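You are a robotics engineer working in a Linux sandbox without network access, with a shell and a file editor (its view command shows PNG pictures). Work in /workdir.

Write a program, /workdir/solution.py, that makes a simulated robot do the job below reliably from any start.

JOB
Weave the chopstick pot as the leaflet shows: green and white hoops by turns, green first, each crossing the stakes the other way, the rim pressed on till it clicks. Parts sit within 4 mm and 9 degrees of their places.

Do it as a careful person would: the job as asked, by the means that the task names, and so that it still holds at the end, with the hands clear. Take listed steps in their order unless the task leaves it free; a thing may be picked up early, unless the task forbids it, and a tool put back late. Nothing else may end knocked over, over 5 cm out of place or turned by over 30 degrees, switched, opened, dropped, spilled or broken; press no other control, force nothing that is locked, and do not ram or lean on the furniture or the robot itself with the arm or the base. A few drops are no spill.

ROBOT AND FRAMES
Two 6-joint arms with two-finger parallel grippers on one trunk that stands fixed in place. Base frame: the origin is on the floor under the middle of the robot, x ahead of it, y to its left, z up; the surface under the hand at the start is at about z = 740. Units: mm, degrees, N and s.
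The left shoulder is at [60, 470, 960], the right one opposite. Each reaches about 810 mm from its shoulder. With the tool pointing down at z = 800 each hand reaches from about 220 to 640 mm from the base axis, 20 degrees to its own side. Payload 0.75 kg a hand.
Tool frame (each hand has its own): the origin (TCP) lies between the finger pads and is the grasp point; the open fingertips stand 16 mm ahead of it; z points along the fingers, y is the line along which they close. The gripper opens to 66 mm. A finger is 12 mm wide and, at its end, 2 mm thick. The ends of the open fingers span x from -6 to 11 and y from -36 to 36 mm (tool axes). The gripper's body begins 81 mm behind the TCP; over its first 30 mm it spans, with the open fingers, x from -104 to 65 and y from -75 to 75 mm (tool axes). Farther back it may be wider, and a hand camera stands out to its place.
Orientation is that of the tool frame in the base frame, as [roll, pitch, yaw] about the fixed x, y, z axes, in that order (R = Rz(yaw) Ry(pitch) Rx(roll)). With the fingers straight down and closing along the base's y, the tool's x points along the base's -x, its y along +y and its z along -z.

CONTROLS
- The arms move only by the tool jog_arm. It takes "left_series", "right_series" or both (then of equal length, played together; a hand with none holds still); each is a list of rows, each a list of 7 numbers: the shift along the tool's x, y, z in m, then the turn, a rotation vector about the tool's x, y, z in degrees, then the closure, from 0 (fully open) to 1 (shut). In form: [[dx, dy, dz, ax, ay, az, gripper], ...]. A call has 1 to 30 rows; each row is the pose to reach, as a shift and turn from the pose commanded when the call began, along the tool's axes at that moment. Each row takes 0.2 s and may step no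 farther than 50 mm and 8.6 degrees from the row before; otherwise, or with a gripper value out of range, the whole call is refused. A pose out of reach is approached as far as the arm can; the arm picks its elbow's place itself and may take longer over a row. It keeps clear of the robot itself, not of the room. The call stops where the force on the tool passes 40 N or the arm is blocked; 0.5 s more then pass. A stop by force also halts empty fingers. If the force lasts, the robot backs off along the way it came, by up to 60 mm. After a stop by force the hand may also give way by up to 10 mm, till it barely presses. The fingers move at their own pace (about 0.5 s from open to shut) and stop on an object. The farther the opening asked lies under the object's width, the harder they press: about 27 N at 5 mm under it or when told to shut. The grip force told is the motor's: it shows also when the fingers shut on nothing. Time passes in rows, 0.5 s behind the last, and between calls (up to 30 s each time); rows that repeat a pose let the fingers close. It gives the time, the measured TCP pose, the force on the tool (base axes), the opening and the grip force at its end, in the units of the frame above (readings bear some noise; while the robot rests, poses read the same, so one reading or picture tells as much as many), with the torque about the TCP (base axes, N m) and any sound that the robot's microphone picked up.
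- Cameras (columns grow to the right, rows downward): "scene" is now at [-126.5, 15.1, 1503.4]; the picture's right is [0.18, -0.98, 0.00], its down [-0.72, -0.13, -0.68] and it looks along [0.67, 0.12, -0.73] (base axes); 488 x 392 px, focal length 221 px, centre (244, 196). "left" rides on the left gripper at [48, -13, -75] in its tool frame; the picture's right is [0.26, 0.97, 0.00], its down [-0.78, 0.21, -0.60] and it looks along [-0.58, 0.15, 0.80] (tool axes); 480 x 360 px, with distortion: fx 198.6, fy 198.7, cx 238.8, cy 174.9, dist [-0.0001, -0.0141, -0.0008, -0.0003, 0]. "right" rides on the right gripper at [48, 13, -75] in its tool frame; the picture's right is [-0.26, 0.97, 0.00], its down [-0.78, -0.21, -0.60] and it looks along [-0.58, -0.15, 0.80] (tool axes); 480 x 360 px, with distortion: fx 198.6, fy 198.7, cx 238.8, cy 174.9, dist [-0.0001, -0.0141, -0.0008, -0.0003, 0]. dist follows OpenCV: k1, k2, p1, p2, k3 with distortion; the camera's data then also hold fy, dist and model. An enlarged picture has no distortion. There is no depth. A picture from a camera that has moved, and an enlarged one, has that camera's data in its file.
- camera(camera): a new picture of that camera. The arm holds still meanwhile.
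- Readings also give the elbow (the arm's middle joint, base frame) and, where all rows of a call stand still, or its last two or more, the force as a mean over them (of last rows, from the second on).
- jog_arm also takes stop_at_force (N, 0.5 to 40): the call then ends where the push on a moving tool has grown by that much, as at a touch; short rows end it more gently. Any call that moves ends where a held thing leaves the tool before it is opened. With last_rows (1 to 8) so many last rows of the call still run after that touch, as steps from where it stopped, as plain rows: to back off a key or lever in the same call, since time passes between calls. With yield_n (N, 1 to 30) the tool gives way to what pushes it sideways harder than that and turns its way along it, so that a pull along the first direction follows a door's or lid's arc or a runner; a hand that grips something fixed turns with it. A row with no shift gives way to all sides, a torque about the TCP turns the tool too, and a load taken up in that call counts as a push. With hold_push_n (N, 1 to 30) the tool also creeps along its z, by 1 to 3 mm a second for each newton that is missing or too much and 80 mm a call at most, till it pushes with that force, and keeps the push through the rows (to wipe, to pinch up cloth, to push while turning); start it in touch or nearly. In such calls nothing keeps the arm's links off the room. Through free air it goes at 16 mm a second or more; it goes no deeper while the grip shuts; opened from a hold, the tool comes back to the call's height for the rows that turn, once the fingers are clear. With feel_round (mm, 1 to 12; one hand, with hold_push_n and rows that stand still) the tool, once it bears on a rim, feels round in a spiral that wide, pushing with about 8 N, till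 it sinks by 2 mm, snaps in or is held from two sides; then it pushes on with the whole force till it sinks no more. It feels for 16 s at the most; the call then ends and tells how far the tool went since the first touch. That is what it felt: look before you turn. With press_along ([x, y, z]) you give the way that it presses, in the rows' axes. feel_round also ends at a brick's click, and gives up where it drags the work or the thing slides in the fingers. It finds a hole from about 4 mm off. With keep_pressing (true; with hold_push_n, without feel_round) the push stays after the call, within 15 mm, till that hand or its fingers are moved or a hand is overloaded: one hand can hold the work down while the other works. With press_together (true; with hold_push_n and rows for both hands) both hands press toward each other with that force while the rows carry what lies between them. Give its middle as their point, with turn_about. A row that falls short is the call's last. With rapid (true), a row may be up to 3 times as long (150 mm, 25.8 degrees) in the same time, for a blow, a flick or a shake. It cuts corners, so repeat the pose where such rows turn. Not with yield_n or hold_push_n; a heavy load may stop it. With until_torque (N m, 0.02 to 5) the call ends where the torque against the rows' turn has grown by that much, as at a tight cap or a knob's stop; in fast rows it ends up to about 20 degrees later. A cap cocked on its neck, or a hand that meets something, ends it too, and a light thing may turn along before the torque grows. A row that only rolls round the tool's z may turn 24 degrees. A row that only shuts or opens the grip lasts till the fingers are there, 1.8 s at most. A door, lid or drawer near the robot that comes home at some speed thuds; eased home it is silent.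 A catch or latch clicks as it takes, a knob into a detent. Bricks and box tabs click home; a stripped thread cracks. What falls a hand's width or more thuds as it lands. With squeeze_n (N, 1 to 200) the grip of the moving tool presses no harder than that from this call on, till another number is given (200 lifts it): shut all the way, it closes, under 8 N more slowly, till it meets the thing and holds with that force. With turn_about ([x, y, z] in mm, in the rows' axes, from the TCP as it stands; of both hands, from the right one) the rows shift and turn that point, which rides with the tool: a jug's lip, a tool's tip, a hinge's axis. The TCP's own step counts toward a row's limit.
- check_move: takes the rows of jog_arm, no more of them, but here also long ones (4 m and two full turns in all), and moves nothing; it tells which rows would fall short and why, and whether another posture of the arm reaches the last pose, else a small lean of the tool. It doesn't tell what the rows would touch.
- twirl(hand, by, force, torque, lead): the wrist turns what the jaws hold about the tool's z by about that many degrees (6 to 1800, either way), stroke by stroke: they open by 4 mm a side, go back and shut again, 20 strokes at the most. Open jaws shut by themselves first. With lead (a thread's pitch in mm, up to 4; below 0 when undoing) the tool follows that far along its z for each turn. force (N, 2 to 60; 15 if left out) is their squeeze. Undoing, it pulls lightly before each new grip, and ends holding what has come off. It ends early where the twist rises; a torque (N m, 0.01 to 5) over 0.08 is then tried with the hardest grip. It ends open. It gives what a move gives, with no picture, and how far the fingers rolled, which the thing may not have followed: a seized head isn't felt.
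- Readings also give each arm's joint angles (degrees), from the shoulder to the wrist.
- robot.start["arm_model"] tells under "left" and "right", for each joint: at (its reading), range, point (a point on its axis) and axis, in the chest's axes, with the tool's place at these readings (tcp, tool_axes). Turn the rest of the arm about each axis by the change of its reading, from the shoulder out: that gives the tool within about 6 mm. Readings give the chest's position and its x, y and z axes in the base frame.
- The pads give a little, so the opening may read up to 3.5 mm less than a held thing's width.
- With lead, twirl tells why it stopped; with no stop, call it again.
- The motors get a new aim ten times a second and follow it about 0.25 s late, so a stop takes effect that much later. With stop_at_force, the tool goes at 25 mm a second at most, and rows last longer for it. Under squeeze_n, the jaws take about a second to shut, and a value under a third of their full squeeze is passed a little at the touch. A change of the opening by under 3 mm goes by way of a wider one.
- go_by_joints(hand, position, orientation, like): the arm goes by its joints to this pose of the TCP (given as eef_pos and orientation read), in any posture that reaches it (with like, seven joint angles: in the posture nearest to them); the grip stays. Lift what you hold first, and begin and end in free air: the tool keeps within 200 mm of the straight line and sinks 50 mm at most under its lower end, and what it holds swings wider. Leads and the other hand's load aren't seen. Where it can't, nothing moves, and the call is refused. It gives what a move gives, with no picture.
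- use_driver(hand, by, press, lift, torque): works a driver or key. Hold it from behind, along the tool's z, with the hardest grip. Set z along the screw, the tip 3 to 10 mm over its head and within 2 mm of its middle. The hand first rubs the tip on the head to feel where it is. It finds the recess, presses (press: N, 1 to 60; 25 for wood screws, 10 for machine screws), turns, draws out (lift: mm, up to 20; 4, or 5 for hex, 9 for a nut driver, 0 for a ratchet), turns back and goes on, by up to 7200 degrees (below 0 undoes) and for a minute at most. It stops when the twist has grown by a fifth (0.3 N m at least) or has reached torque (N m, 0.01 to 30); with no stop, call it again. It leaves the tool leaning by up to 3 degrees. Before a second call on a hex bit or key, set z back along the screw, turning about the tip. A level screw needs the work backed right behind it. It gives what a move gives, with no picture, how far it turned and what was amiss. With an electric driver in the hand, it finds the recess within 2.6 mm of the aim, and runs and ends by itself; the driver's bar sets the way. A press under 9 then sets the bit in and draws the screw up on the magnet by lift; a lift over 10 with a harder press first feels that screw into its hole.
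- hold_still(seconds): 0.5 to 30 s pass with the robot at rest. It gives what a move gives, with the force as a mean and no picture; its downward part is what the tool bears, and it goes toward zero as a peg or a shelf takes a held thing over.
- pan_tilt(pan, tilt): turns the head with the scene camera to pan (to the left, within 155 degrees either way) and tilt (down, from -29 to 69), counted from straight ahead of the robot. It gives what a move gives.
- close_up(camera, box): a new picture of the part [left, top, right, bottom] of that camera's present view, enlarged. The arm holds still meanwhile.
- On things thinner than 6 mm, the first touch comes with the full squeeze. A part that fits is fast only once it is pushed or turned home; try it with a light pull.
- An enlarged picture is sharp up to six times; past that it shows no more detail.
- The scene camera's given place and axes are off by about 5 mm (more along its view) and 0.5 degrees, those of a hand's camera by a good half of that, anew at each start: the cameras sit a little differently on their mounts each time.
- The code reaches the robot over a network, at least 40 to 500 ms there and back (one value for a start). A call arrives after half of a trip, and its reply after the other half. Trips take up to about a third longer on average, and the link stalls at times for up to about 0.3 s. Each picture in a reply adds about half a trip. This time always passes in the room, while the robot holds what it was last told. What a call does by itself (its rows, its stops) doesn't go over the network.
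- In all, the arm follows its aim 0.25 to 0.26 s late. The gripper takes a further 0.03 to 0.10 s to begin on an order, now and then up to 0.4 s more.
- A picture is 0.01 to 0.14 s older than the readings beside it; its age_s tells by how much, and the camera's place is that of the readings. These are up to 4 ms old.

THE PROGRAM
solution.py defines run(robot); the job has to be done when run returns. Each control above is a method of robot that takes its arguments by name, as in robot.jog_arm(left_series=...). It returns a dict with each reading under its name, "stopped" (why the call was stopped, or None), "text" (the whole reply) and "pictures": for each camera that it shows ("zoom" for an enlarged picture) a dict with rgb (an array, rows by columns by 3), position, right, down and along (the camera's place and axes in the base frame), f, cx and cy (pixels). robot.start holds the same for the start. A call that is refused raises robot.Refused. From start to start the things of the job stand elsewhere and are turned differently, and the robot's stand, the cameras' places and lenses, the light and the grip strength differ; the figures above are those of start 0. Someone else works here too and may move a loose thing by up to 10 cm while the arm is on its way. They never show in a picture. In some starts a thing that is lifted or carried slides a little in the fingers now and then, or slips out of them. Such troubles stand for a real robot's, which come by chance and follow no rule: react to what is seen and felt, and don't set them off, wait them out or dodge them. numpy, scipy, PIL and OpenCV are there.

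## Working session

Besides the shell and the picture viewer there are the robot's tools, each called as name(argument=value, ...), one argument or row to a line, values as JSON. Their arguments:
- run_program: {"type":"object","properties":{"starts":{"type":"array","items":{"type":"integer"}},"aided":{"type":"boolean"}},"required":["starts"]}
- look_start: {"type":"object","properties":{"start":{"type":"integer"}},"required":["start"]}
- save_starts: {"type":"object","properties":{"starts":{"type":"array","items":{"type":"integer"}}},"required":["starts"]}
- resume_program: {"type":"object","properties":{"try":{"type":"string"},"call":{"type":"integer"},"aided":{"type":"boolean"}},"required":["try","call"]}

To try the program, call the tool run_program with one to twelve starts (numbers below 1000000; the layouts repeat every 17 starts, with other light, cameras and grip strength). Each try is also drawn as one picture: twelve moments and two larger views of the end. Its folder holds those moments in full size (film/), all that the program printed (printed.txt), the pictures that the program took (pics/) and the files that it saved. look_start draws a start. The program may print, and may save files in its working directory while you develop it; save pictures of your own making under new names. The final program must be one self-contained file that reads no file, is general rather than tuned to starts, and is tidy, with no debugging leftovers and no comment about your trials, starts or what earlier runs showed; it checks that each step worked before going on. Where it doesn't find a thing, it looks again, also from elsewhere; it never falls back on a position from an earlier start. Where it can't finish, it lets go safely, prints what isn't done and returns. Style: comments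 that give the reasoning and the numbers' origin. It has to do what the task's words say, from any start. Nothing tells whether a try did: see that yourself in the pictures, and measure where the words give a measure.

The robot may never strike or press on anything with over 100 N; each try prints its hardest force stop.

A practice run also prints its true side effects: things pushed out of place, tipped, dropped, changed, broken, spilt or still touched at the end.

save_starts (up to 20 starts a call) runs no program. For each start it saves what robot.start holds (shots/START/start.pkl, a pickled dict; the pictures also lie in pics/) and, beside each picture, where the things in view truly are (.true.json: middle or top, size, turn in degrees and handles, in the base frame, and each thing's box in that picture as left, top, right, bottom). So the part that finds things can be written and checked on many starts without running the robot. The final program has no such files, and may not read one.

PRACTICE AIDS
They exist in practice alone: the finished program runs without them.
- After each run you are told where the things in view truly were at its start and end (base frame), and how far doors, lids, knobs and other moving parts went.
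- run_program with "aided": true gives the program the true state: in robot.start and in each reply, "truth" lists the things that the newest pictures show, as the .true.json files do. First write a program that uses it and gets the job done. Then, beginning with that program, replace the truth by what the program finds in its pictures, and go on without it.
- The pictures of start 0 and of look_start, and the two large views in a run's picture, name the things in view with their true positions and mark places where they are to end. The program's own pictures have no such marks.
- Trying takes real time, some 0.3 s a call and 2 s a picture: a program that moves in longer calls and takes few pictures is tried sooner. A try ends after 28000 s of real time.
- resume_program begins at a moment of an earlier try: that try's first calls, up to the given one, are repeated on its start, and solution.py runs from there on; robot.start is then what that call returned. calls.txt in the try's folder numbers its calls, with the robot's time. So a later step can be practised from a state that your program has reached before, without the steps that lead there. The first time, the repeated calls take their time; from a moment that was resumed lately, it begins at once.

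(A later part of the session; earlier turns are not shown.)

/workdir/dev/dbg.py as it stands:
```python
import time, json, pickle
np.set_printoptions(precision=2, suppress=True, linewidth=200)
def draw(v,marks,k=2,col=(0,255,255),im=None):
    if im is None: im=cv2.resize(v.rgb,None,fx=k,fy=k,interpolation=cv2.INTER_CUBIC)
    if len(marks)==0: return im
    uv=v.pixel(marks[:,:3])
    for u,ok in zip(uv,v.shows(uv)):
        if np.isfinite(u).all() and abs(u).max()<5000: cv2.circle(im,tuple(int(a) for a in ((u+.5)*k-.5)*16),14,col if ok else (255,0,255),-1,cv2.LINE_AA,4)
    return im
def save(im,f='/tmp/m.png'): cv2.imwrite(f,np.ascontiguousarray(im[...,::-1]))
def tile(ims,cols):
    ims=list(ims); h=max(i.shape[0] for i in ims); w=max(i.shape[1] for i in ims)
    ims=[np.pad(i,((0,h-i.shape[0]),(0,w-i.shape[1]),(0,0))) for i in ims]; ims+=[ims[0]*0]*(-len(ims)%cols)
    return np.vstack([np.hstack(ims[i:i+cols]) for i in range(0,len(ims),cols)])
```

```bash
cd /workdir && cat dev/show.py dev/pecks.py dev/plan_test.py; ls runs/020_start5 runs/020_start5/film; cat runs/020_start5/printed.txt | tail -20
```

```text
import sys,glob
def log(*a): pass
def rec(*a,**k): pass
def note(*a): pass
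for f in ('a_geom','b_view','c_arm','d_parts','e_job'): exec(open(f'/workdir/src/{f}.py').read())
exec(open('/workdir/dev/dbg.py').read())
def load(run):
    out=[]; f=open(glob.glob(f'/workdir/runs/{run}*/rec.pk')[0],'rb')
    try:
        while 1: out.append(pickle.load(f))
    except (EOFError,pickle.UnpicklingError): return out
def mk(d):
    R=d['pose'][:3,:3]; rgb=d['rgb'] if 'rgb' in d else cv2.imdecode(d['png'],-1)
    v=View(dict(rgb=rgb,f=d['f'],cx=d['centre'][0]+.5,cy=d['centre'][1]+.5,position=d['pose'][:3,3],right=R[:,0],down=R[:,1],along=R[:,2]))
    v.hidden=cv2.imdecode(d['hidden'],-1) if 'png' in d else np.unpackbits(d['hidden'])[:v.hidden.size].reshape(v.hidden.shape).copy(); v.q=d.get('q'); v.tool=d.get('tool'); return v
def thing_of(d):
    K=globals()[d['kind']]; t=K()
    if 'state' in d:
        t.pose=d['state']['pose']
        if d['state']['filled'] is not None: t.filled=d['state']['filled']
        if K is Pot: t.rings=[globals()[r]() for r in d['state']['rings']]
    return t
def label(im,t): cv2.putText(im,str(t),(4,16),0,.5,(255,255,0),1,cv2.LINE_AA); return im
def pic(d,k=1,marks=True):
    v=mk(d); im=cv2.resize(v.rgb,None,fx=k,fy=k,interpolation=cv2.INTER_CUBIC); T=d.get('T')
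    if marks and T is not None:
        if 'm' in d: draw(v,moved(T,d['m']),k,im=im)
        elif d.get('kind')=='Stake': draw(v,moved(T,Stake.shape.outline(T,v)[::2]),k,im=im)
        elif 'kind' in d:
            for vv,mo,_ in thing_of(d).model(v,T): draw(vv,moved(T,mo(T,vv)),k,im=im)
    return label(im,'%s %s %s %.2f'%(d['call'],d['tag'],d.get('kind',''),d.get('share',0)))
if __name__=='__main__' and len(sys.argv)>2:
    R=load(sys.argv[1]); sel=eval('lambda d,c,t,k:'+sys.argv[2]); a=sys.argv[3:]+[None]*3
    ds=[d for d in R if sel(d,d['call'],d['tag'],d.get('kind'))]; print(len(ds))
    save(tile([pic(d,float(a[1] or 1),a[2]!='0') for d in ds[:16]],int(a[0] or 4)))
import re,sys,glob,numpy as np
np.set_printoptions(precision=1,suppress=True,linewidth=200)
def vec(l,i=0): return np.array([float(x) for x in re.findall(r'\[([^\]]*)\]',l)[i].split()])
for f in sorted(glob.glob('/workdir/runs/%s*/log.txt'%sys.argv[1])):
    print(f); row=''
    for l in open(f):
        w=l.split()
        if len(w)<3: continue
        if w[2]=='plant': 
            if row: print(row[:330])
            row='%s k%s t%s:'%(w[0],w[3],w[4])
        if w[2]=='end': e=vec(l)
        if w[2]=='sunk': s=vec(l); row+=' | e%.1f,%.1f,%.1f s%.1f,%.1f,%.1f'%(*e,*s)
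        if w[2]=='blocked': row+=' B%.1f,%.1f,%.1f'%tuple(vec(l))
        if w[2]=='pressed': row+=' P%.1f'%vec(l)[2]
    print(row[:330])
exec(open('/workdir/dev/show.py').read().split("if __name__")[0])
import pickle
sys.path.insert(0,'/workdir/dev'); from layouts import things
class Fake: pass
def setup(s,seed=0):
    rng=np.random.default_rng(seed+s*100); r=Fake(); r.start=pickle.load(open(f'/workdir/shots/{s}/start.pkl','rb'))
    J=Job(r); th=things(s); st=np.array([t['centre'] for t in th if 'stake' in t['name']])
    f=[t for t in th if 'foot' in t['name']][0]; J.pot.pose=level(f['centre'],766,f['yaw']+rng.uniform(0,45))
    J.rack.pose=level(st.mean(0),770,heading(st[-1]-st[0]))
    hs=sorted([t for t in th if 'hoop' in t['name']],key=lambda t:-t['centre'][1])
    for i,t in enumerate(hs):
        h=(Green if i<4 else White)(); h.pose=level(t['centre'],h.top,rng.uniform(0,90)); J.rings.append(h)
    mid=np.mean([t['centre'][:2] for t in hs[4:]],0)
    for K in (White,Rim):
        while 1:
            p=mid+rng.uniform([-20,-200],[200,100])
            if all(t.room(p)>62 for t in J.things) and norm(p-J.right.shoulder[:2])<640: break
        h=K(); h.pose=level(p,h.top,rng.uniform(0,90)); J.rings.append(h)
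    J.chart(); return J
def simulate(s,seed=0):
    J=setup(s,seed); out=[]; L=J.left
    def take_ring(arm,G,ring,ferrying=False):
        J.rings.remove(ring); lean=round(180-tilt(G))
        if ferrying:
            c,T=J.best_place(arm,ring,G); ring.pose=T; J.rings.append(ring); out.append(f'{ring.name[0]}{arm.name[0].upper()}{lean}>{L.distance(T):.0f}')
        else:
            n=len(J.pot.rings); c=min(J.strain(arm,J.pot.pose@level((0,0),143,t)@G,10,J.solids(J.pot),lift=25) for t in range(45*n,45*n+360,max(ring.period,30)))
            J.pot.rings.append(ring); out.append(f'[{ring.name[0]}{lean}:{c:.0f}]')
    J.take_ring=take_ring
    try:
        while L.distance(J.pot.pose)>NEAR_ENOUGH:
            t=time.time(); goal,T,bl=J.plan_drag(); J.corridor=J.pot.pose[:2,3].copy(),goal
            if bl: J.ferry(bl[0]); continue
            out.append(f'drag{norm(goal-J.pot.pose[:2,3]):.0f}/{180-tilt(T):.0f}({time.time()-t:.1f}s)'); J.pot.pose[:2,3]=goal; J.corridor=None
        out.append('pot%.0f'%L.distance(J.pot.pose))
        while J.rack.filled:
            k,G,o=J.best_stake(); c,j,turn=J.best_slot(inv(G),o); J.rack.filled.remove(k); J.pot.filled.add(j)
            out.append(f'{j}'+('w' if o>10 else '')+(f'/{180-tilt(G):.0f}' if tilt(G)<179 else ''))
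        for i in range(30):
            if len(J.pot.rings)==9: break
            J.take_next_ring()
    except Trouble as e: out.append('FAIL '+str(e))
    print(s,' '.join(out),flush=True)
if __name__=='__main__':
    for s in (eval(sys.argv[1]) if len(sys.argv)>1 else range(17)): simulate(s,int(sys.argv[2]) if len(sys.argv)>2 else 0)
runs/020_start5:
calls.txt
cp
film
film.png
log.txt
pics
printed.txt
rec.pk
solution.py

runs/020_start5/film:
00_0s.png
01_47s.png
02_103s.png
03_151s.png
04_239s.png
05_336s.png
06_518s.png
07_716s.png
08_887s.png
09_1045s.png
10_1288s.png
11_1498s.png
the stake does not find its slot
the white hoop is not where it was
the foot is not where it was
the rim is not seen in the fingers
calls 786 time 1497.8
```

View /workdir/start0/pics/000_scene.png

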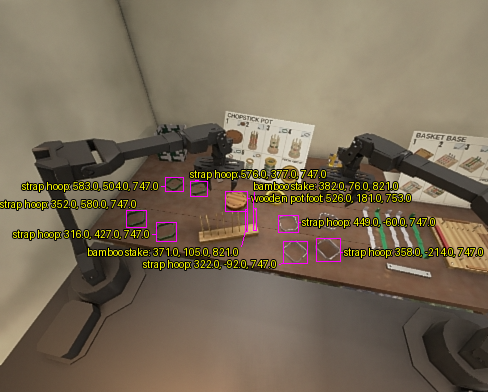

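```bash
cd /workdir && grep -n -E "weave|offset|poised|down|seen|held (green|white|rim)|trim|TROUBLE|!!" runs/020_start5/log.txt | awk -F: '$1>0' | sed -n '/weave 0/,$p' | cut -d: -f2- | cut -c1-170 | head -150
```

```text
 505   904 weave 0 green hoop 0 [-25.78  39.96  64.12  -2.1   79.29  25.68]
 509   913     held green hoop [-0.13 -0.02  0.38 -0.57 -0.16 -0.12] 0.87 0.1
 510   913    offset [-0.15  0.98 11.28 -0.61 -0.37 -0.27]
 511   918       trim [-0.33  0.75] -2.17 [ 0.08  0.31 -0.14 -0.03  0.32  0.06]
 512   920       trim [ 0.06 -0.24] 1.06 [ 0.05 -0.19  0.11 -0.15 -0.14  0.07]
 512   920    poised [ 0.89 -0.38  7.06 -0.52 -1.12  0.01]
 513   923    down [ -0.77   0.13 -10.51   0.12   0.74  -0.05] [-4.2  2.2  3.1]
 514   923     held green hoop [ 0.07  0.   -0.1   0.14 -0.02  0.02] 0.89 0.1
 515   923    seen [  0.77   0.18 -11.25   0.24   1.09   0.47]
 516   927   !! left None ['heard: thud'] {'heard': 'thud'}
 524   943       trim [-0.12 -2.06] -2.44 [-0.14  0.46 -0.37  0.02  0.01 -0.24]
 525   946       trim [-0.72  1.07] 0.08 [ 0.01 -0.2   0.38 -0.05 -0.13  0.15]
 526   948       trim [0.13 1.18] -2.76 [0.04 0.3  0.04 0.11 0.2  0.12]
 527   950       trim [ 0.71 -0.27] 0.2 [ 0.03 -0.08  0.1   0.05 -0.28 -0.18]
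 531   955     held white hoop [-0.55  0.49 -0.52  0.4  -0.49  0.1 ] 0.76 0.3
 531   955 weave 1 white hoop 45 [-19.28  39.99  64.06  -2.2   77.57  -6.45]
 535   965     held white hoop [ 0.02  0.07  0.13  0.04 -0.25  0.08] 0.74 0.3
 536   965    offset [-0.14 -0.58 10.73  0.12 -0.01  0.2 ]
 537   970       trim [-0.28 -0.73] -0.61 [-0.08  0.07  0.   -0.06  0.03 -0.15]
 537   970    poised [-0.27 -1.04  5.39 -0.78 -0.46  0.08]
 538   972    down [-0.51 -0.68 -7.84  0.26  0.32  0.17] [-1.8  0.8  4.5]
 539   972     held white hoop [ 0.02 -0.03 -0.22 -0.18  0.46 -0.06] 0.71 0.3
 540   972    seen [-0.54 -1.06 -9.17  0.27  0.72 -0.09]
 541   976   !! left None ['heard: thud'] {'heard': 'thud'}
 549   992       trim [0.93 0.1 ] 0.88 [ 0.07 -0.04 -0.21  0.09  0.16 -0.09]
 553   997     held green hoop [ 0.23  0.32 -0.49 -0.39 -1.53  0.06] 0.9 0.1
 553   997 weave 2 green hoop 360 [-25.9   39.68  64.64  -1.55  78.86  25.49]
 557  1006     held green hoop [ 0.22  0.03 -0.49  0.11 -0.51  0.03] 0.88 0.1
 558  1006    offset [ 1.54 -0.78 12.21  0.11 -0.74 -0.06]
 559  1010       trim [ 1.29 -0.38] -1.67 [ 0.04  0.38 -0.32 -0.02  0.05 -0.01]
 560  1013       trim [-0.36  0.22] -3.06 [ 0.04  0.18  0.28 -0.08 -0.22 -0.09]
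 561  1015       trim [-0.03  0.41] -0.1 [ 0.12 -0.02  0.03 -0.15  0.05  0.31]
 561  1015    poised [ 0.7   0.26  5.9  -0.43 -0.85 -0.14]
 562  1017    down [ -0.84   0.3  -10.75   0.28   0.79  -0.03] [-4.9  2.8  3.4]
 563  1017     held green hoop [ 0.08  0.03 -0.21  0.18 -0.15  0.06] 0.78 0.1
 564  1017    seen [  0.04   0.82 -10.86   0.32   0.81   0.33]
 565  1021   !! left None ['heard: thud'] {'heard': 'thud'}
 574  1038 TROUBLE the white hoop is not where it was
 588  1082       trim [ 0.56 -0.4 ] -0.07 [-0.09  0.02 -0.02  0.01 -0.01 -0.14]
 592  1087     held white hoop [-0.39  0.36 -0.49 -0.1   0.08 -0.03] 0.79 0.4
 592  1087 lay down [330.    10.   754.3    0.     0.   102.61]
 596  1099   down [-3.4   0.03 -7.07  0.02 -0.62 -0.12] [-11.5 -15.1  11.3]
 606  1122       trim [ 0.89 -0.82] -1.39 [ 0.04  0.31 -0.33 -0.04  0.06  0.14]
 607  1124       trim [-0.9   0.71] -0.59 [-0.   -0.1   0.33 -0.09 -0.09  0.02]
 611  1129     held white hoop [ 0.24  0.26 -0.79 -0.71 -0.32  0.15] 0.77 0.3
 611  1129 weave 3 white hoop 135 [-19.42  39.99  64.4   -2.31  77.48  -6.79]
 615  1139     held white hoop [-0.02  0.01 -0.23  0.2  -0.09  0.01] 0.74 0.3
 616  1139    offset [ 0.    1.1  11.29  0.46 -0.02  0.13]
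 617  1144       trim [0.01 0.52] -0.05 [-0.05 -0.15  0.24  0.22 -0.21 -0.08]
 617  1144    poised [-0.24 -0.65  5.95 -0.81  0.81 -0.02]
 618  1146    down [  0.68   0.19 -10.09   0.15  -0.6   -0.03] [-3.7  2.2  3.7]
 619  1146     held white hoop [ 0.04 -0.03  0.14 -0.    0.09  0.1 ] 0.71 0.3
 620  1146    seen [ -0.03   0.26 -12.49   0.12  -0.9    1.35]
 629  1165       trim [0.59 0.61] 0.54 [ 0.09 -0.19  0.22  0.1  -0.33 -0.18]
 633  1170     held green hoop [-0.21  0.13 -0.79 -0.69  1.05 -0.23] 0.84 0.1
 633  1170 weave 4 green hoop 360 [-19.49  45.81  54.09  -0.77  80.48  39.15]
 637  1180     held green hoop [ 0.02 -0.04 -0.05 -0.23 -0.07  0.03] 0.84 0.1
 638  1180    offset [-0.46 -2.13  9.24  0.07  0.41 -1.17]
 639  1184       trim [-0.75 -1.16] -3.05 [-0.14  0.43 -0.14 -0.03  0.24 -0.14]
 640  1187       trim [ 0.17 -0.71] 0.01 [-0.07  0.1  -0.17 -0.02  0.1  -0.06]
 640  1187    poised [ 1.05 -0.92  6.   -0.23 -0.96  0.  ]
 641  1189    down [ 0.52 -0.53 -9.73  0.14  0.44 -0.02] [-1.4  0.4  4. ]
 642  1189     held green hoop [-0.    0.03  0.02 -0.08 -0.09  0.02] 0.79 0.1
 643  1189    seen [  0.83  -1.01 -11.9    0.22   0.54   0.12]
 653  1213       trim [ 1.28 -0.09] -0.29 [-0.15  0.12 -0.13 -0.   -0.06 -0.24]
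 654  1215       trim [-0.04 -0.53] 0.64 [-0.06 -0.03 -0.17 -0.04  0.36 -0.04]
 658  1220     held white hoop [-0.21  0.22 -0.29 -0.16  0.16 -0.05] 0.78 0.0
 658  1220 lay down [330.    10.   754.3    0.     0.   102.59]
 663  1234   down [-1.21 -0.32 -6.85 -0.07 -0.19 -0.04] [ 3.1  2.8 13.6]
 673  1257       trim [ 1.05 -0.26] -1.31 [ 0.1   0.24 -0.19 -0.08  0.    0.11]
 677  1262     held white hoop [ 0.17  0.24 -1.14 -0.5  -0.38  0.13] 0.77 0.0
 677  1262 weave 5 white hoop 495 [-18.96  39.19  65.65  -2.31  76.59  -7.35]
 681  1272     held white hoop [ 0.24  0.01  0.89 -1.15  0.07  0.25] 0.82 0.0
 682  1272    offset [ 1.72  1.06 11.93 -1.33  0.57  1.09]
 683  1276       trim [-0.73  0.56] -1.24 [ 0.01  0.1   0.04  0.04  0.21 -0.06]
 683  1276    poised [ 0.24 -0.11  4.76 -0.4   0.53  0.05]
 684  1278    down [-0.89 -0.23  0.06 -0.26  0.52  0.04] [-6.8  2.7  9.9]
 685  1278     held white hoop [-0.01 -0.33 -0.31  6.26 -4.1  -0.07] 0.64 0.1
 686  1278    seen [-1.06 -0.98 -1.59  6.38 -3.68  0.52]
 695  1299       trim [1.59 0.26] 0.37 [ 0.09 -0.   -0.15  0.16 -0.12 -0.2 ]
 696  1301       trim [-1.06  0.16] 0.37 [-0.13 -0.19  0.2   0.24 -0.06 -0.39]
 700  1306     held green hoop [ 0.69  0.14 -0.66 -0.71 -0.34  0.04] 0.9 0.0
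 700  1306 weave 6 green hoop 450 [-25.73  38.92  65.73  -2.09  77.08  26.1 ]
 704  1316     held green hoop [ 0.07 -0.24 -0.54 -0.36 -0.18  0.08] 0.79 0.0
 705  1316    offset [-0.68 -0.46  3.73  1.02 -0.15  0.35]
 706  1321       trim [ 0.87 -0.22] -0.38 [ 0.09  0.14 -0.16 -0.13 -0.02  0.09]
 706  1321    poised [-0.23 -1.69  5.6  -0.97  0.44  0.03]
 707  1323    down [ 0.37 -0.42 -8.41  0.32 -0.07  0.01] [-0.3 -0.3  6.8]
 708  1323     held green hoop [-0.21  0.39  2.78 -2.46 -2.27 -0.05] 0.85 0.1
 709  1323    seen [-0.21 -0.74 -4.99 -1.68 -2.5   1.55]
 719  1348       trim [-1.2  -0.47] -4.13 [-0.06  0.41  0.05  0.18  0.29 -0.13]
 720  1350       trim [0.33 0.13] -2.07 [ 0.03  0.31 -0.18 -0.08  0.1   0.05]
 721  1353       trim [-0.65 -0.68] -1.7 [ 0.   -0.11  0.57 -0.11 -0.38 -0.04]
 725  1358     held white hoop [-0.96 -0.18 -0.63  0.67  1.4   0.36] 0.84 0.0
 725  1358 lay down [330.    10.   754.3    0.     0.    18.99]
 729  1370   down [-2.81  0.23 -6.7   0.03 -0.52  0.07] [-0.4  3.3 12.1]
 739  1393       trim [-0.95  0.68] -0.26 [-0.08 -0.05  0.17  0.09  0.1  -0.11]
 743  1398     held white hoop [-0.55  0.66 -0.25 -0.26 -2.25  0.29] 0.88 0.1
 743  1398 weave 7 white hoop 405 [-18.71  39.74  65.05  -3.07  77.56  -4.28]
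 746  1405 TROUBLE the foot is not where it was
 755  1429 weave 7 white hoop 405 [-18.9   40.97  62.91  -3.3   78.6   -5.42]
 760  1441     held white hoop [-0.04  0.09  0.24  0.13 -0.4   0.08] 0.79 0.1
 761  1441    offset [ 0.53  1.95 11.05 -0.76 -0.53  0.35]
 762  1446       trim [-0.45  0.59] -2.69 [-0.    0.16  0.22  0.08 -0.06 -0.17]
 763  1448       trim [0.48 0.12] 0.47 [-0.08  0.06 -0.22  0.22  0.2  -0.29]
 763  1448    poised [ 0.81 -0.96  6.47 -0.68 -0.72  0.15]
 764  1450    down [ 0.72 -1.89  0.41 -0.51 -0.31  0.25] [-12.6   4.    8.8]
 765  1450     held white hoop [ 0.35 -0.17 -0.9   4.01  5.78 -0.05] 0.66 0.1
 766  1450    seen [ 1.44 -2.2  -1.8   3.47  5.71  1.11]
 776  1476       trim [0.31 0.19] -3.02 [-0.02  0.31 -0.1   0.1  -0.02  0.08]
 777  1478       trim [-1.66 -0.64] -9.16 [ 0.03  0.36  0.8   0.07 -0.27  0.03]
 778  1480       trim [ 0.48 -0.57] 2.85 [-0.11 -0.08 -0.4   0.29  0.43 -0.54]
 779  1483       trim [0.14 0.01] -0.49 [ 0.09  0.08 -0.06 -0.48  0.04  0.47]
 783  1488     held rim [-6.96 -3.97 -6.84 -8.97  8.08  6.87] 0.17 0.0
 783  1488 TROUBLE the rim is not seen in the fingers
```

```bash
cd /workdir && python3 dev/show.py 020_start5 "t=='woven'" 4 1 0
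```

```text
8
```

View /tmp/m.png

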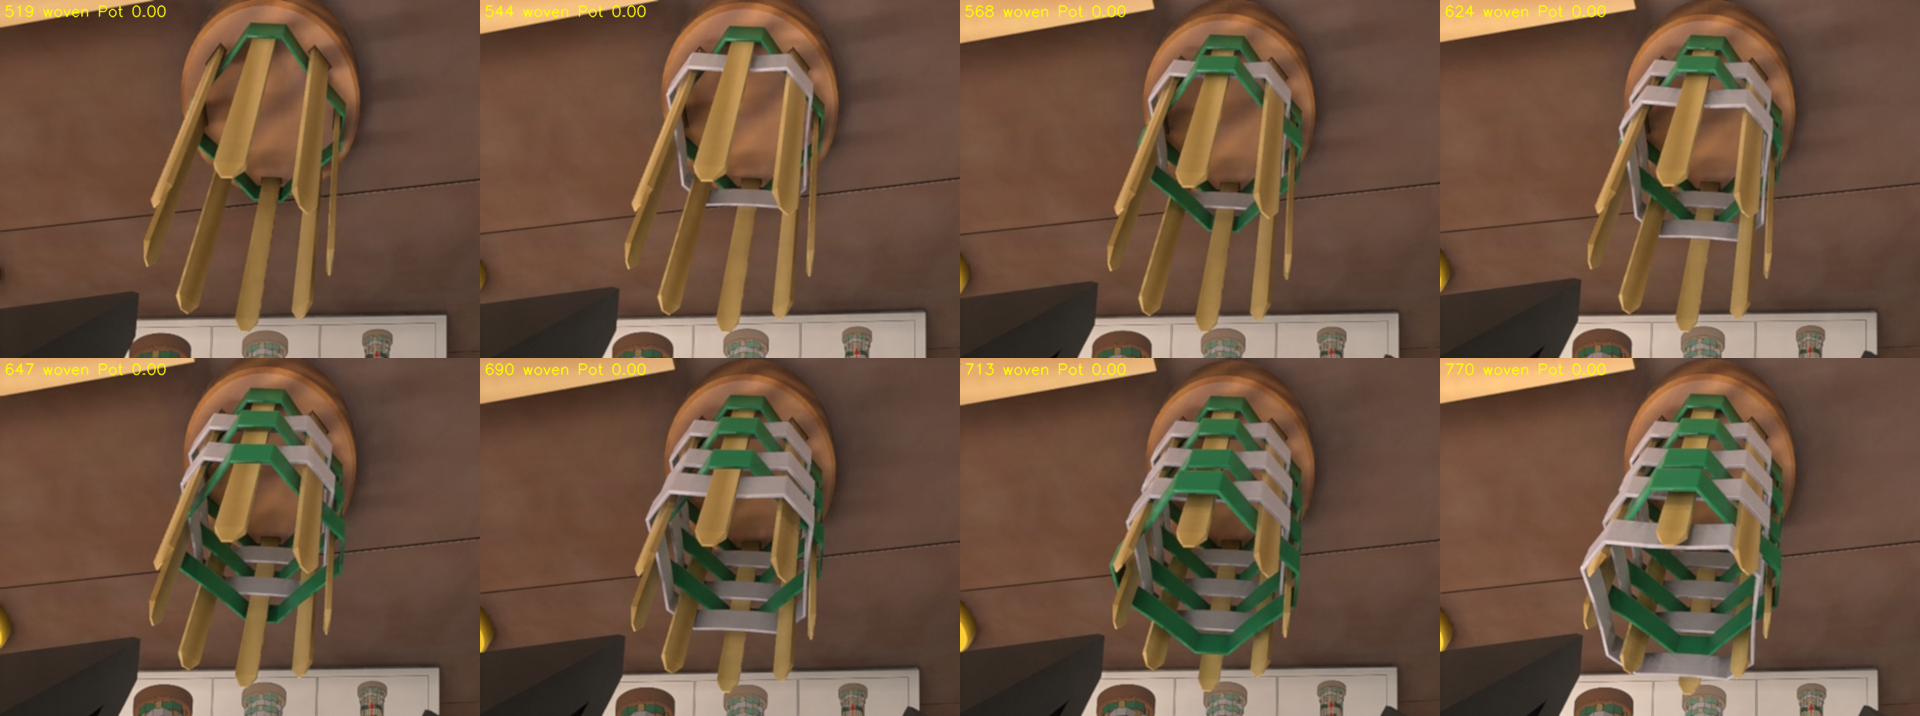

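```bash
cd /workdir && nproc; for d in runs/020_*; do echo $d $(stat -c '%y' $d/solution.py | cut -c12-19) $(ls -t $d/cp | tail -1 | xargs -I{} stat -c '%y' $d/cp/{} | cut -c12-19) $(stat -c '%y' $d/log.txt | cut -c12-19) $(tail -1 $d/printed.txt); ls $d/pics | wc -l; done; sed -n 1,12p runs/020_start5/calls.txt; awk '{print $3}' runs/020_start5/calls.txt | sort | uniq -c | sort -rn | head
```

```text
2
runs/020_start14 20:45:22 20:45:26 21:31:26 calls 758 time 1801.1
554
runs/020_start3 20:45:21 20:45:26 21:22:07 calls 699 time 1292.7
656
runs/020_start5 20:45:22 20:45:26 21:26:30 calls 786 time 1497.8
628
runs/020_start8 20:45:21 20:45:26 21:08:08 calls 466 time 744.3
502
1 1.0 s go_by_joints
2 2.0 s go_by_joints
3 5.4 s jog_arm
4 8.9 s jog_arm
5 9.1 s close_up
6 9.4 s close_up
7 17.6 s jog_arm
8 17.8 s close_up
9 23.8 s jog_arm
10 24.0 s close_up
11 31.2 s jog_arm
12 34.3 s jog_arm
    786 s
```

```bash
cd /workdir && python3 dev/pecks.py 020
```

```text
/workdir/runs/020_start14/log.txt
62 k7 t180: | e2.7,0.2,7.4 s0.5,-0.6,-2.2 P-22.7
86 k0 t0: | e2.8,-0.9,8.3 s3.4,-1.5,1.6 B3.9,-1.6,1.6 | e2.0,-0.9,5.6 s2.0,-1.0,1.8 B3.2,-1.6,1.6 | e3.0,-1.1,7.5 s1.7,-0.6,1.9 B2.4,-1.1,1.6 | e1.5,-1.2,6.1 s-0.9,0.5,-5.0 P-20.5
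191 k6 t180: | e1.6,1.7,6.2 s1.7,2.1,-0.1 B0.9,1.6,-0.6 | e1.3,1.9,7.5 s0.0,-1.0,-3.0 P-21.1
287 k1 t0: | e1.2,-3.2,8.7 s-0.6,0.8,-3.0 P-22.6
313 k5 t180: | e-0.6,2.8,7.0 s0.6,-0.4,-1.9 P-22.7
356 k2 t0: | e-1.2,-3.0,8.0 s-0.1,0.3,-3.0 P-22.4
381 k4 t180: | e-3.0,1.5,8.8 s1.9,-0.3,-3.8 P-22.8
407 k3 t180: | e-3.0,-1.1,8.0 s0.6,0.2,-3.4 P-22.6
/workdir/runs/020_start3/log.txt
46 k7 t180: | e2.6,0.0,6.9 s2.6,0.2,0.8 B1.9,-0.3,0.9 | e2.6,0.8,6.5 s0.9,0.7,-0.9 B0.0,-0.1,-1.9 | e2.1,0.2,5.8 s-0.1,0.2,-3.2 P-21.5
108 k0 t0: | e1.2,-0.6,5.2 s1.0,-0.3,0.7 B1.5,-1.1,1.3 | e2.1,-1.5,7.3 s0.3,-1.2,0.8 B1.2,-2.2,1.3 | e2.8,-1.6,8.3 s1.1,-0.9,0.4 B1.5,-1.0,1.3 | e1.5,-1.2,6.1 s0.8,-0.3,0.7 B0.8,-1.3,1.4 | e1.4,-1.0,5.8 s0.4,0.8,-0.2 B0.2,0.5,-0.0 | e1.4,-1.5,6.4 s0.6,-0.8,0.8 B0.8,-1.6,1.3 | e2.7,-1.9,8.1 s3.3,-2.1,0.6 B2.9,-2.8,1.2 | e2.7,-1.8
211 k0 t0: | e1.7,-1.3,6.7 s0.8,-0.4,0.7 B1.4,-0.9,1.2 | e1.4,-0.8,6.1 s0.8,-0.7,1.0 B1.4,-1.0,1.3 | e2.0,-1.7,6.1 s1.3,-0.3,0.9 B2.1,-1.2,1.3 | e1.6,-1.1,6.2 s0.6,-0.8,1.0 B1.5,-1.5,1.1 | e2.7,-1.4,7.4 s1.0,-0.8,0.9 B1.5,0.4,1.3 | e1.4,-1.3,6.6 s1.6,-0.8,0.9 B2.5,-1.4,1.3 | e1.9,-0.8,5.9 s1.1,-0.3,0.9 B1.5,-0.3,1.3
315 k0 t180: | e2.2,-2.1,8.9 s1.0,-0.8,0.2
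327 k0 t180: | e1.9,-0.6,5.2 s0.6,0.4,-3.0 P-21.5
358 k6 t180: | e2.1,1.8,6.4 s0.5,0.2,-0.9 B-0.1,-0.1,-1.5 | e1.6,2.0,7.6 s1.3,1.3,0.1 B0.2,-2.1,-1.8 | e1.9,2.2,7.1 s1.0,1.4,0.3 B0.9,0.6,0.5 | e1.9,2.3,8.0 s-0.1,-0.6,-2.9 P-21.4
442 k1 t0: | e-0.1,-2.2,5.4 s0.0,-1.4,0.5 B0.0,-2.3,0.7 | e0.1,-2.8,7.5 s-0.0,-1.5,0.4 B-0.3,-0.9,0.8 | e0.7,-2.3,6.7 s0.9,0.6,-1.7 P-22.0
519 k5 t180: | e0.2,2.9,6.5 s0.3,1.2,-0.1 B-0.6,4.5,0.5 | e0.1,3.2,6.8 s0.3,1.5,-0.5 B0.3,-0.1,-0.4 | e-0.1,2.0,5.9 s0.1,1.6,0.1 B-0.1,1.3,0.6 | e0.1,3.6,9.0 s0.3,1.3,-0.1 B0.1,1.0,0.6 | e0.3,2.1,6.3 s0.2,-0.7,-3.6 P-22.3
590 k2 t0: | e-1.5,-2.6,6.1 s-0.1,-1.3,0.3 B0.3,-2.7,0.7 | e-1.5,-2.3,6.8 s-0.2,-0.2,-2.4 P-22.2
633 k4 t180: | e-2.5,2.1,8.3 s-1.4,1.1,-0.7 B-1.4,0.6,0.1 | e-1.5,1.6,6.6 s-0.7,0.9,0.6 B-1.2,0.9,1.2 | e-2.6,2.7,8.0 s-2.0,2.0,1.0 B-2.5,2.1,1.2 | e-2.1,1.7,7.0 s-0.5,-0.1,-0.1
/workdir/runs/020_start5/log.txt
74 k0 t0: | e1.6,-0.6,5.8 s2.4,0.4,2.3 B2.2,-0.2,2.5 | e1.7,-0.1,6.6 s1.4,-0.1,2.7 B1.1,0.5,2.4 | e2.2,-0.4,7.2 s2.9,0.3,2.3 B2.4,-0.0,2.5 | e2.2,-0.7,7.6 s0.9,-0.4,2.7 B0.8,-1.3,2.5 | e2.0,0.2,5.8 s1.9,0.1,2.3 B2.1,-0.1,2.6 | e2.4,0.0,6.6 s1.8,0.8,2.2 B1.9,0.1,2.5 | e2.2,-1.0,6.2 s2.0,-0.1,2.3 B2.6,-0.2,2.7 | e2.5,-0.5,6.5 s-1.
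182 k7 t180: | e2.0,0.7,6.3 s2.2,0.3,1.7 B2.2,-0.1,1.5 | e1.4,1.1,5.7 s1.9,0.9,1.4 B2.1,0.5,1.6 | e1.8,1.7,6.8 s-0.5,0.2,-3.2 P-20.6
241 k1 t0: | e1.5,-1.7,6.5 s1.0,-0.3,0.2 B-0.0,0.3,-0.1 | e1.6,-2.2,8.5 s0.9,-0.8,0.8 B0.8,-0.1,0.7 | e1.6,-2.0,6.1 s1.3,-2.3,1.4 B1.1,-1.0,1.2 | e1.7,-2.7,7.8 s0.6,0.2,-0.1 B-0.1,0.7,-0.4 | e1.6,-1.7,7.5 s1.4,-0.3,1.2 B1.5,0.2,1.3
338 k1 t0: | e1.5,-1.6,7.6 s-0.1,1.8,-3.8 P-20.7
376 k6 t180: | e0.8,3.2,7.9 s-0.1,-0.1,-1.8 P-22.3
398 k2 t0: | e-0.4,-1.8,5.4 s0.1,2.4,-4.6 P-22.1
422 k5 t180: | e-1.0,2.5,8.2 s0.4,-1.5,-5.1 P-21.9
447 k3 t0: | e-3.0,-2.2,8.5 s0.1,0.5,-4.0 P-22.1
473 k4 t180: | e-1.9,0.2,5.3 s0.2,1.0,-1.9 P-23.2
/workdir/runs/020_start8/log.txt
54 k7 t0: | e3.0,-0.7,7.2 s0.3,-0.3,0.7 B2.5,-0.0,0.6 | e2.8,-0.4,7.6 s1.2,-0.3,0.7 B3.1,0.5,0.6 | e1.9,-1.0,5.8 s0.1,-0.5,0.5 B2.6,-0.6,0.7 | e2.6,-0.5,7.0 s1.1,-0.1,0.8 B3.1,0.5,0.5 | e2.3,-1.1,6.8 s1.1,-0.7,0.5 B3.1,-0.5,0.4 | e3.0,-0.8,8.5 s0.4,-0.1,0.5 B2.4,0.5,0.5 | e2.4,-0.4,6.4 s1.4,-0.6,0.3 B4.0,0.2,0.4 | e2.7,-0.1,6.4 
156 k7 t0: | e2.5,-1.0,6.7 s1.8,-1.0,0.1 B3.0,-0.1,0.3 | e3.0,-1.1,7.4 s1.4,-0.9,0.0 B3.4,-0.0,0.3 | e1.8,-0.3,6.3 s1.8,-0.2,0.4 B3.4,0.9,0.3 | e2.1,-1.1,6.8 s0.4,-0.8,0.2 B2.6,-0.2,0.2 | e1.9,-1.1,6.3 s1.1,-0.6,0.4 B3.8,0.1,0.1 | e2.5,-0.5,7.2 s1.2,0.4,0.1 B3.3,1.1,0.2 | e3.0,-0.3,7.2 s1.5,-0.2,0.3 B3.4,0.8,0.1 | e3.0,-0.9,9.0 
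259 k7 t0: | e1.8,-0.7,5.9 s1.1,-0.5,1.2 B2.7,0.1,1.3 | e2.5,-0.4,7.6 s1.0,-0.4,1.6 B2.6,0.6,1.3 | e2.3,-0.1,6.9 s0.4,0.2,1.4 B1.9,0.5,1.3 | e2.6,-1.1,7.2 s0.8,-0.4,1.2 B3.0,-0.6,1.3 | e2.8,-0.1,7.2 s2.4,0.3,1.2 B3.4,1.0,1.1 | e1.9,-0.5,6.6 s-0.1,-0.2,1.1 B1.8,1.4,1.2 | e3.2,-0.5,7.7 s0.8,-0.0,1.3 B3.2,0.2,1.2 | e3.4,-0.8,8.3 s0
356 k7 t0: | e3.1,-0.7,7.8 s1.2,0.3,1.1 B3.5,0.7,1.1 | e2.8,-1.0,7.0 s1.6,-0.7,1.2 B3.7,-0.2,1.0 | e1.7,-0.2,6.0 s0.7,-0.1,1.1 B3.1,0.4,1.0 | e2.3,-1.1,7.3 s0.5,-0.4,0.9 B2.7,-0.0,1.1 | e2.2,-1.1,6.3 s0.4,-0.6,0.9 B2.6,-0.4,1.0 | e1.9,-0.5,6.8 s0.8,-0.4,0.8 B3.2,0.2,1.0 | e2.0,-0.2,5.7 s0.6,0.3,0.9 B2.0,0.6,1.0 | e1.9,-0.2,6.3 s
```

```bash
cd /workdir && tail -8 runs/020_start14/log.txt | cut -c1-200; cat runs/020_start14/printed.txt | tail; tail -3 runs/020_start14/calls.txt; ps aux | head -20; free -m
```

```text
 747  1773       trim [-2.42  4.6 ] -14.03 [ 0.02 -0.4   3.42  0.1  -1.36  0.03]
 748  1776       trim [-2.46  6.36] -14.13 [ 0.17 -0.62  3.88 -0.12 -1.34  0.14]
 749  1779       trim [-5.28  4.2 ] -12.72 [-0.25 -0.67  3.7   0.17 -1.26 -0.27]
 750  1781   at [-9.55  2.81 -7.18  0.26 -1.26 -0.81]
 753  1785     held white hoop [10.79  7.12 -0.96 -2.54 -2.28 12.38] 0.62 2.4
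 753  1785 --- step
 753  1785 weave 5 white hoop 495 [-42.93  32.6   78.21 -13.62  66.88  28.67]
 756  1793 TROUBLE the foot is not where it was
the foot is not where it was
the foot is not where it was
the foot is not where it was
the foot is not where it was
calls 758 time 1801.1
756 1794.7 s close_up
757 1799.5 s jog_arm
758 1801.1 s jog_arm
USER       PID %CPU %MEM    VSZ   RSS TTY      STAT START   TIME COMMAND
root         1  0.4  0.3  68204 13592 ?        S<Ll 17:34   1:12 /process_api --firecracker-init --addr 0.0.0.0:2024 --max-ws-buffer-size 32768 --block-local-connections --log-vsock-port 5002 --control-vsock-port 5001 --listen-vsock-port 2024 --tcp-readiness-only --auth-required
root         2  0.0  0.0      0     0 ?        S    17:34   0:00 [kthreadd]
root         3  0.0  0.0      0     0 ?        S    17:34   0:00 [pool_workqueue_release]
root         4  0.0  0.0      0     0 ?        I<   17:34   0:00 [kworker/R-rcu_gp]
root         5  0.0  0.0      0     0 ?        I<   17:34   0:00 [kworker/R-sync_wq]
root         6  0.0  0.0      0     0 ?        I<   17:34   0:00 [kworker/R-kvfree_rcu_reclaim]
root         7  0.0  0.0      0     0 ?        I<   17:34   0:00 [kworker/R-slub_flushwq]
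root         8  0.0  0.0      0     0 ?        I<   17:34   0:00 [kworker/R-netns]
root        10  0.0  0.0      0     0 ?        I<   17:34   0:00 [kworker/0:0H-events_highpri]
root        12  0.0  0.0      0     0 ?        I    17:34   0:00 [kworker/u8:0-flush-254:0]
root        13  0.0  0.0      0     0 ?        I<   17:34   0:00 [kworker/R-mm_percpu_wq]
root        14  0.0  0.0      0     0 ?        S    17:34   0:00 [ksoftirqd/0]
root        15  0.0  0.0      0     0 ?        I    17:34   0:04 [rcu_preempt]
root        16  0.0  0.0      0     0 ?        S    17:34   0:00 [rcu_exp_par_gp_kthread_worker/0]
root        17  0.0  0.0      0     0 ?        S    17:34   0:00 [rcu_exp_gp_kthread_worker]
root        18  0.0  0.0      0     0 ?        S    17:34   0:00 [migration/0]
root        19  0.0  0.0      0     0 ?        I<   17:34   0:00 [kworker/R-vmap_drain]
root        20  0.0  0.0      0     0 ?        I<   17:34   0:00 [kworker/R-vmap_drain_helpers]
root        21  0.0  0.0      0     0 ?        S    17:34   0:00 [cpuhp/0]
               total        used        free      shared  buff/cache   available
Mem:            3987         297        3580          13         332        3689
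Swap:              0           0           0
```

```bash
cd /workdir && python3 dev/show.py 020_start14 "570<=c<=597 and t in ('held','see')" 3 1.3
```

```text
8
```

View /tmp/m.png

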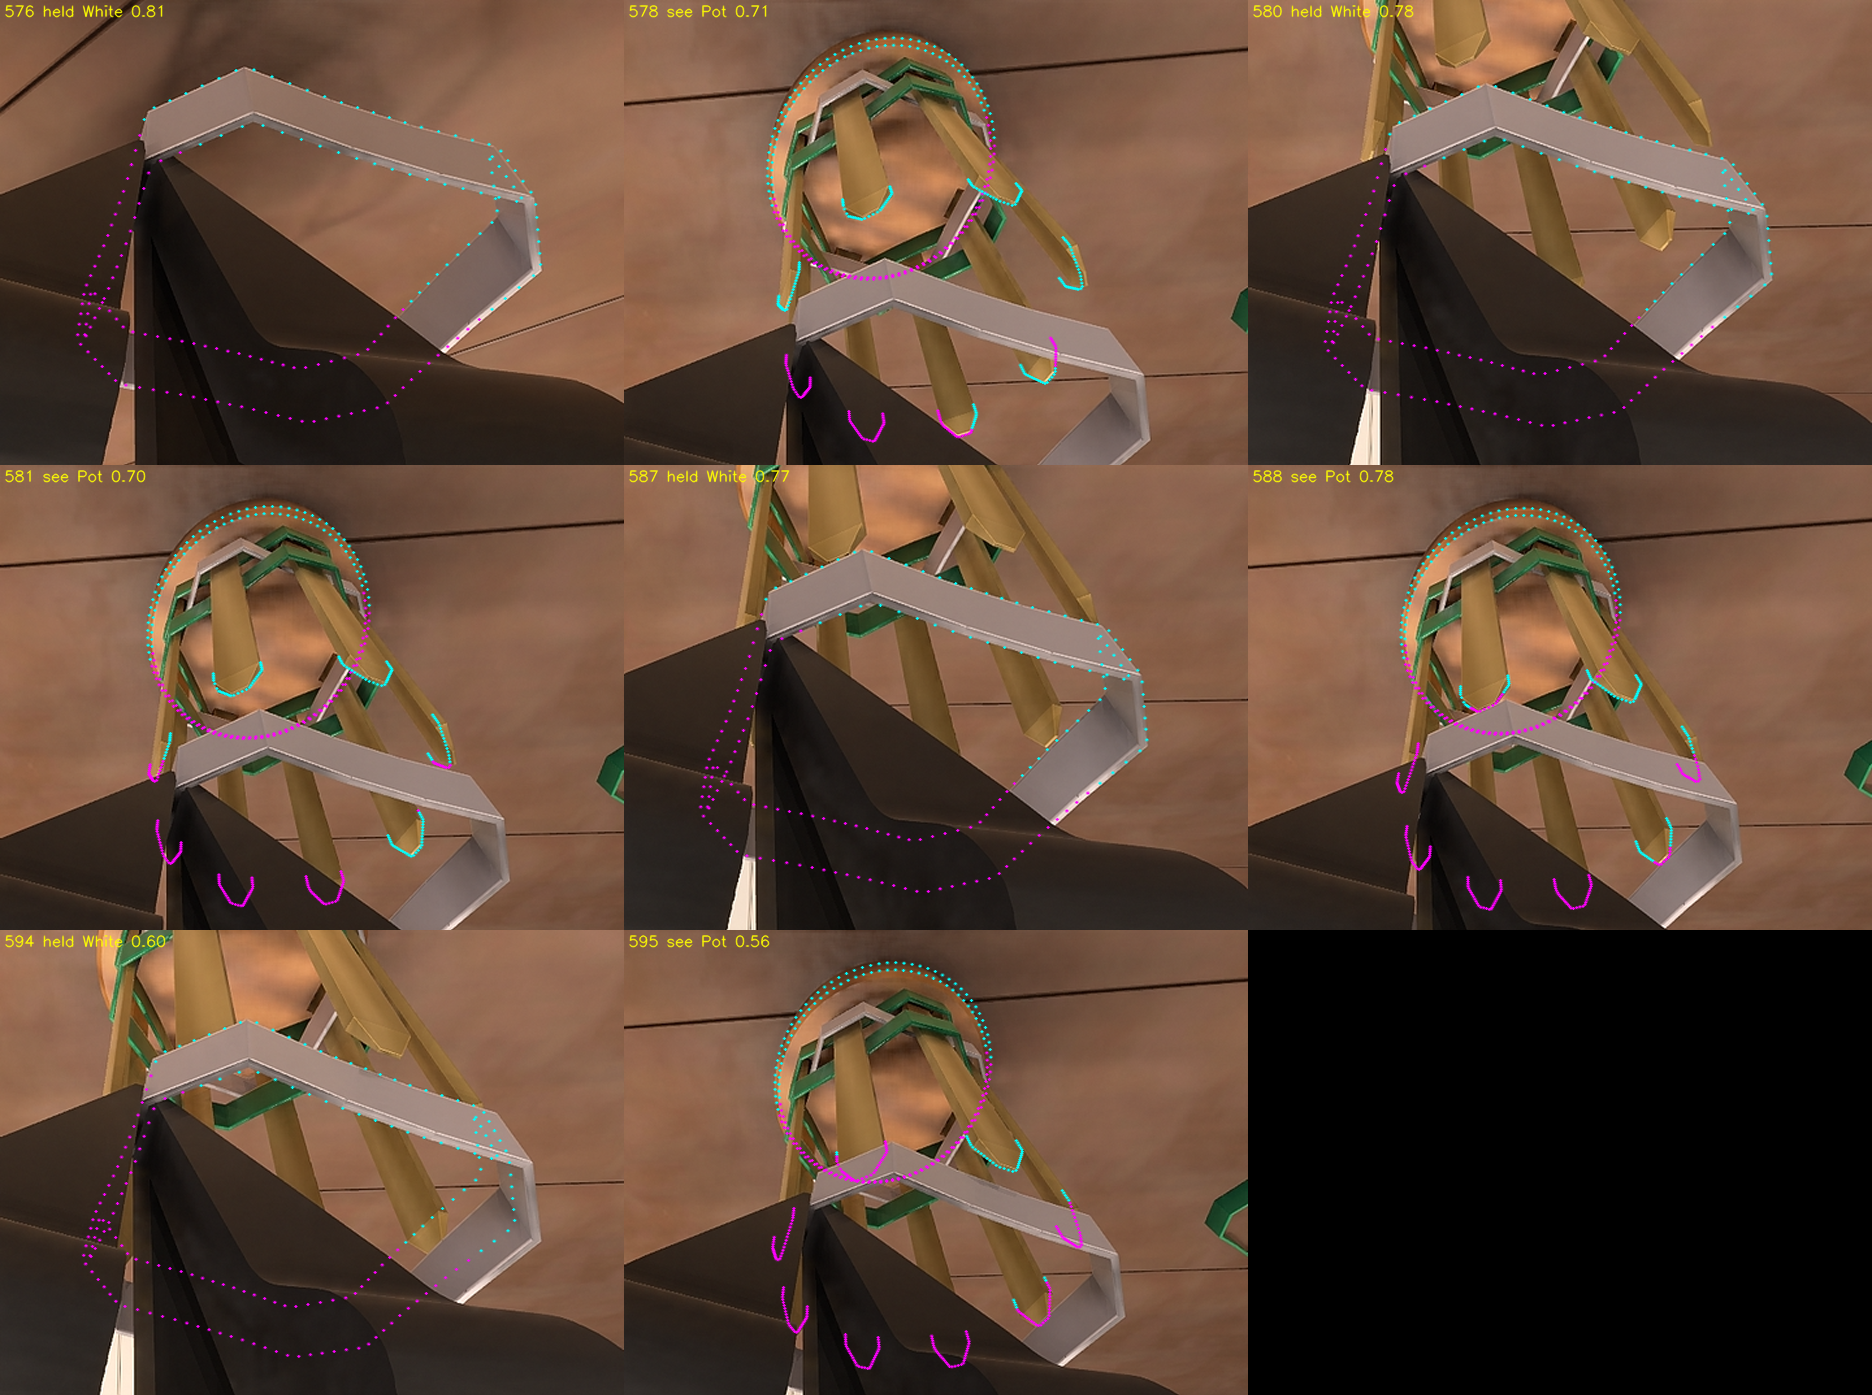

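```bash
cd /workdir && awk '$1>=570 && $1<=600' runs/020_start14/log.txt | cut -c1-220; grep -E "weave [0-9]|poised|  down|  seen" runs/020_start14/log.txt | cut -c1-150
```

```text
 570  1305       trim [-4.39  2.51] -7.84 [-0.24 -0.35  2.17  0.1  -0.7  -0.25]
 571  1308       trim [-3.47  1.59] -9.08 [-0.19  0.02  1.66  0.   -0.58 -0.27]
 572  1310       trim [-1.45  3.26] -5.38 [ 0.09 -0.18  1.34 -0.09 -0.24  0.1 ]
 573  1312   at [-2.63  0.67 -1.4   0.07 -0.52 -0.1 ]
 576  1316     held white hoop [ 1.76  2.29  0.04 -0.5  -0.22  0.9 ] 0.81 0.3
 576  1316 --- step
 576  1316 weave 3 white hoop 135 [-49.16  36.67  70.81  -1.37  68.94 -33.81]
 578  1324     see left foot [418.46 134.29 766.03   0.04  -0.03 -18.99] moved [-1.24 -0.53  0.5  -0.57 -0.15  0.44] 0.71 [-0.13  0.67 -0.84  5.55 -2.56  0.57]
 580  1327     held white hoop [-0.   -0.09 -0.26  0.02 -0.   -0.05] 0.78 0.3
 581  1327     see left foot [418.22 134.32 766.01   0.04  -0.03 -19.1 ] moved [-0.3  -0.09 -0.26  0.    0.01 -0.12] 0.7 [-0.12  0.65 -0.84  5.56 -2.55  0.57]
 581  1327    offset [-4.05 -1.93 16.99  0.06  0.4   0.62]
 582  1333       trim [ 5.82 -3.78] 4.73 [ 0.27  0.96 -2.5  -0.12  1.33  0.28]
 583  1336       trim [ 5.2  -3.54] 7.36 [ 0.21  0.42 -2.09 -0.05  1.02  0.22]
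 584  1338       trim [ 4.81 -4.16] 5.49 [ 0.13  0.26 -1.44 -0.03  0.16  0.08]
 585  1341       trim [ 2.13 -5.05] 6.05 [-0.18  0.26 -1.57 -0.02  0.66 -0.07]
 586  1344       trim [ 1.33 -1.74] 2.46 [-0.   -0.05 -0.38  0.01 -0.1  -0.19]
 587  1344     held white hoop [-0.13 -0.1  -0.14 -0.15  0.06 -0.17] 0.77 0.3
 588  1344     see left foot [418.16 134.14 766.12   0.09  -0.07 -19.06] moved [ 0.21  0.06  0.39  0.08 -0.07  0.04] 0.78 [-0.14  0.67 -0.83  5.52 -2.56  0.56]
 588  1344    offset [-3.   -0.87  7.44 -0.39  1.6  -0.03]
 589  1350       trim [ 1.84 -0.97] 0.93 [ 0.09 -0.01 -0.13  0.04 -0.33 -0.01]
 590  1352       trim [ 0.48 -1.17] 0.99 [-0.03 -0.04 -0.12 -0.02 -0.09  0.28]
 591  1355       trim [-1.81 -1.27] 0.13 [-0.24 -0.11  0.15 -0.01 -0.07 -0.14]
 592  1358       trim [0.22 0.2 ] 0.43 [ 0.06 -0.04 -0.04 -0.01  0.04 -0.15]
 592  1358    poised [-0.69 -0.64  6.43 -0.25  1.07  0.22]
 593  1360    down [-1.34 -1.6  -6.17 -0.14 -0.21  0.05] [-10.4  11.9   2.9]
 594  1360     held white hoop [-1.37 -3.23 -3.53 -2.73 -4.06 -1.1 ] 0.6 0.8
 596  1360     see left foot [418.01 143.2  762.8   -1.69   2.26 -30.67] moved [ -0.26   0.16  -0.22  -3.16   1.18 -11.62] 0.63 [ 0.12  0.92 -0.56  6.15 -1.94  0.69]
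 596  1360    seen [-6.21  1.29 -9.64 -5.45 -5.96 10.69]
 600  1373 --- step
 600  1373 take green hoop left False lean 0.0 [-13.25  43.88  91.24  -6.15  46.46  15.28]
 454  1026 weave 0 green hoop 0 [-40.07  47.62  51.42  -5.97  83.98  20.09]
 463  1049    poised [ 1.23 -0.65  7.5  -0.34 -1.1   0.02]
 464  1051    down [ -1.57   0.19 -13.48   0.41   1.01   0.09] [-2.3  0.9  3.5]
 466  1051    seen [ -0.96   0.04 -14.03   0.32   1.34  -0.02]
 484  1095 weave 1 white hoop 135 [-40.25  36.08  72.79  -3.38  71.9  -21.96]
 498  1131    poised [-1.13 -0.15  7.92 -0.33  1.12 -0.05]
 499  1133    down [  0.21   1.23 -10.1    0.42  -0.56  -0.1 ] [-1.   0.3  4.7]
 501  1133    seen [  0.37   1.21 -10.08   0.3   -0.71  -0.43]
 517  1171 weave 2 green hoop 360 [-39.15  40.45  63.51  -4.31  78.87  25.99]
 531  1208    poised [ 1.31  0.34  6.43 -0.32 -1.01 -0.06]
 532  1210    down [ -0.47   1.14 -11.43   0.34   0.75  -0.08] [-11.2   9.2  -1.7]
 534  1210    seen [ -0.47  -0.74 -14.42   0.49   0.67   0.85]
 556  1269   down [ 0.98 -1.32 -0.31  0.25 -0.28  0.  ] [-6.2 -7.5  5.3]
 576  1316 weave 3 white hoop 135 [-49.16  36.67  70.81  -1.37  68.94 -33.81]
 592  1358    poised [-0.69 -0.64  6.43 -0.25  1.07  0.22]
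 593  1360    down [-1.34 -1.6  -6.17 -0.14 -0.21  0.05] [-10.4  11.9   2.9]
 596  1360    seen [-6.21  1.29 -9.64 -5.45 -5.96 10.69]
 610  1394 weave 4 green hoop 360 [-43.56  35.88  71.2   -7.8   78.19  29.44]
 640  1481 weave 4 green hoop 360 [-44.55  34.99  72.38  -5.21  76.42  38.43]
 671  1572 weave 4 green hoop 450 [-46.24  41.77  60.28  -5.88  81.54 -33.62]
 702  1660 weave 4 green hoop 450 [-46.37  41.57  60.67  -5.83  81.39 -31.34]
 713  1691    poised [ 0.23 -0.92  6.36 -0.95 -0.38 -0.1 ]
 714  1693    down [ 0.28 -0.11 -9.06  0.57  0.08 -0.09] [-5.4  6.8  0.3]
 717  1693    seen [ 0.29  6.48 -6.19  1.03 -2.93 -5.43]
 735  1740   down [ 0.35  0.69  0.57  0.11  0.26 -0.2 ] [-8.4 -8.9  4.4]
 753  1785 weave 5 white hoop 495 [-42.93  32.6   78.21 -13.62  66.88  28.67]
```

```bash
cd /workdir && python3 dev/show.py 020_start14 "(t=='woven' and c<620) or (c in (594,595) and t in ('held','see'))" 3 1.3 0
```

```text
6
```

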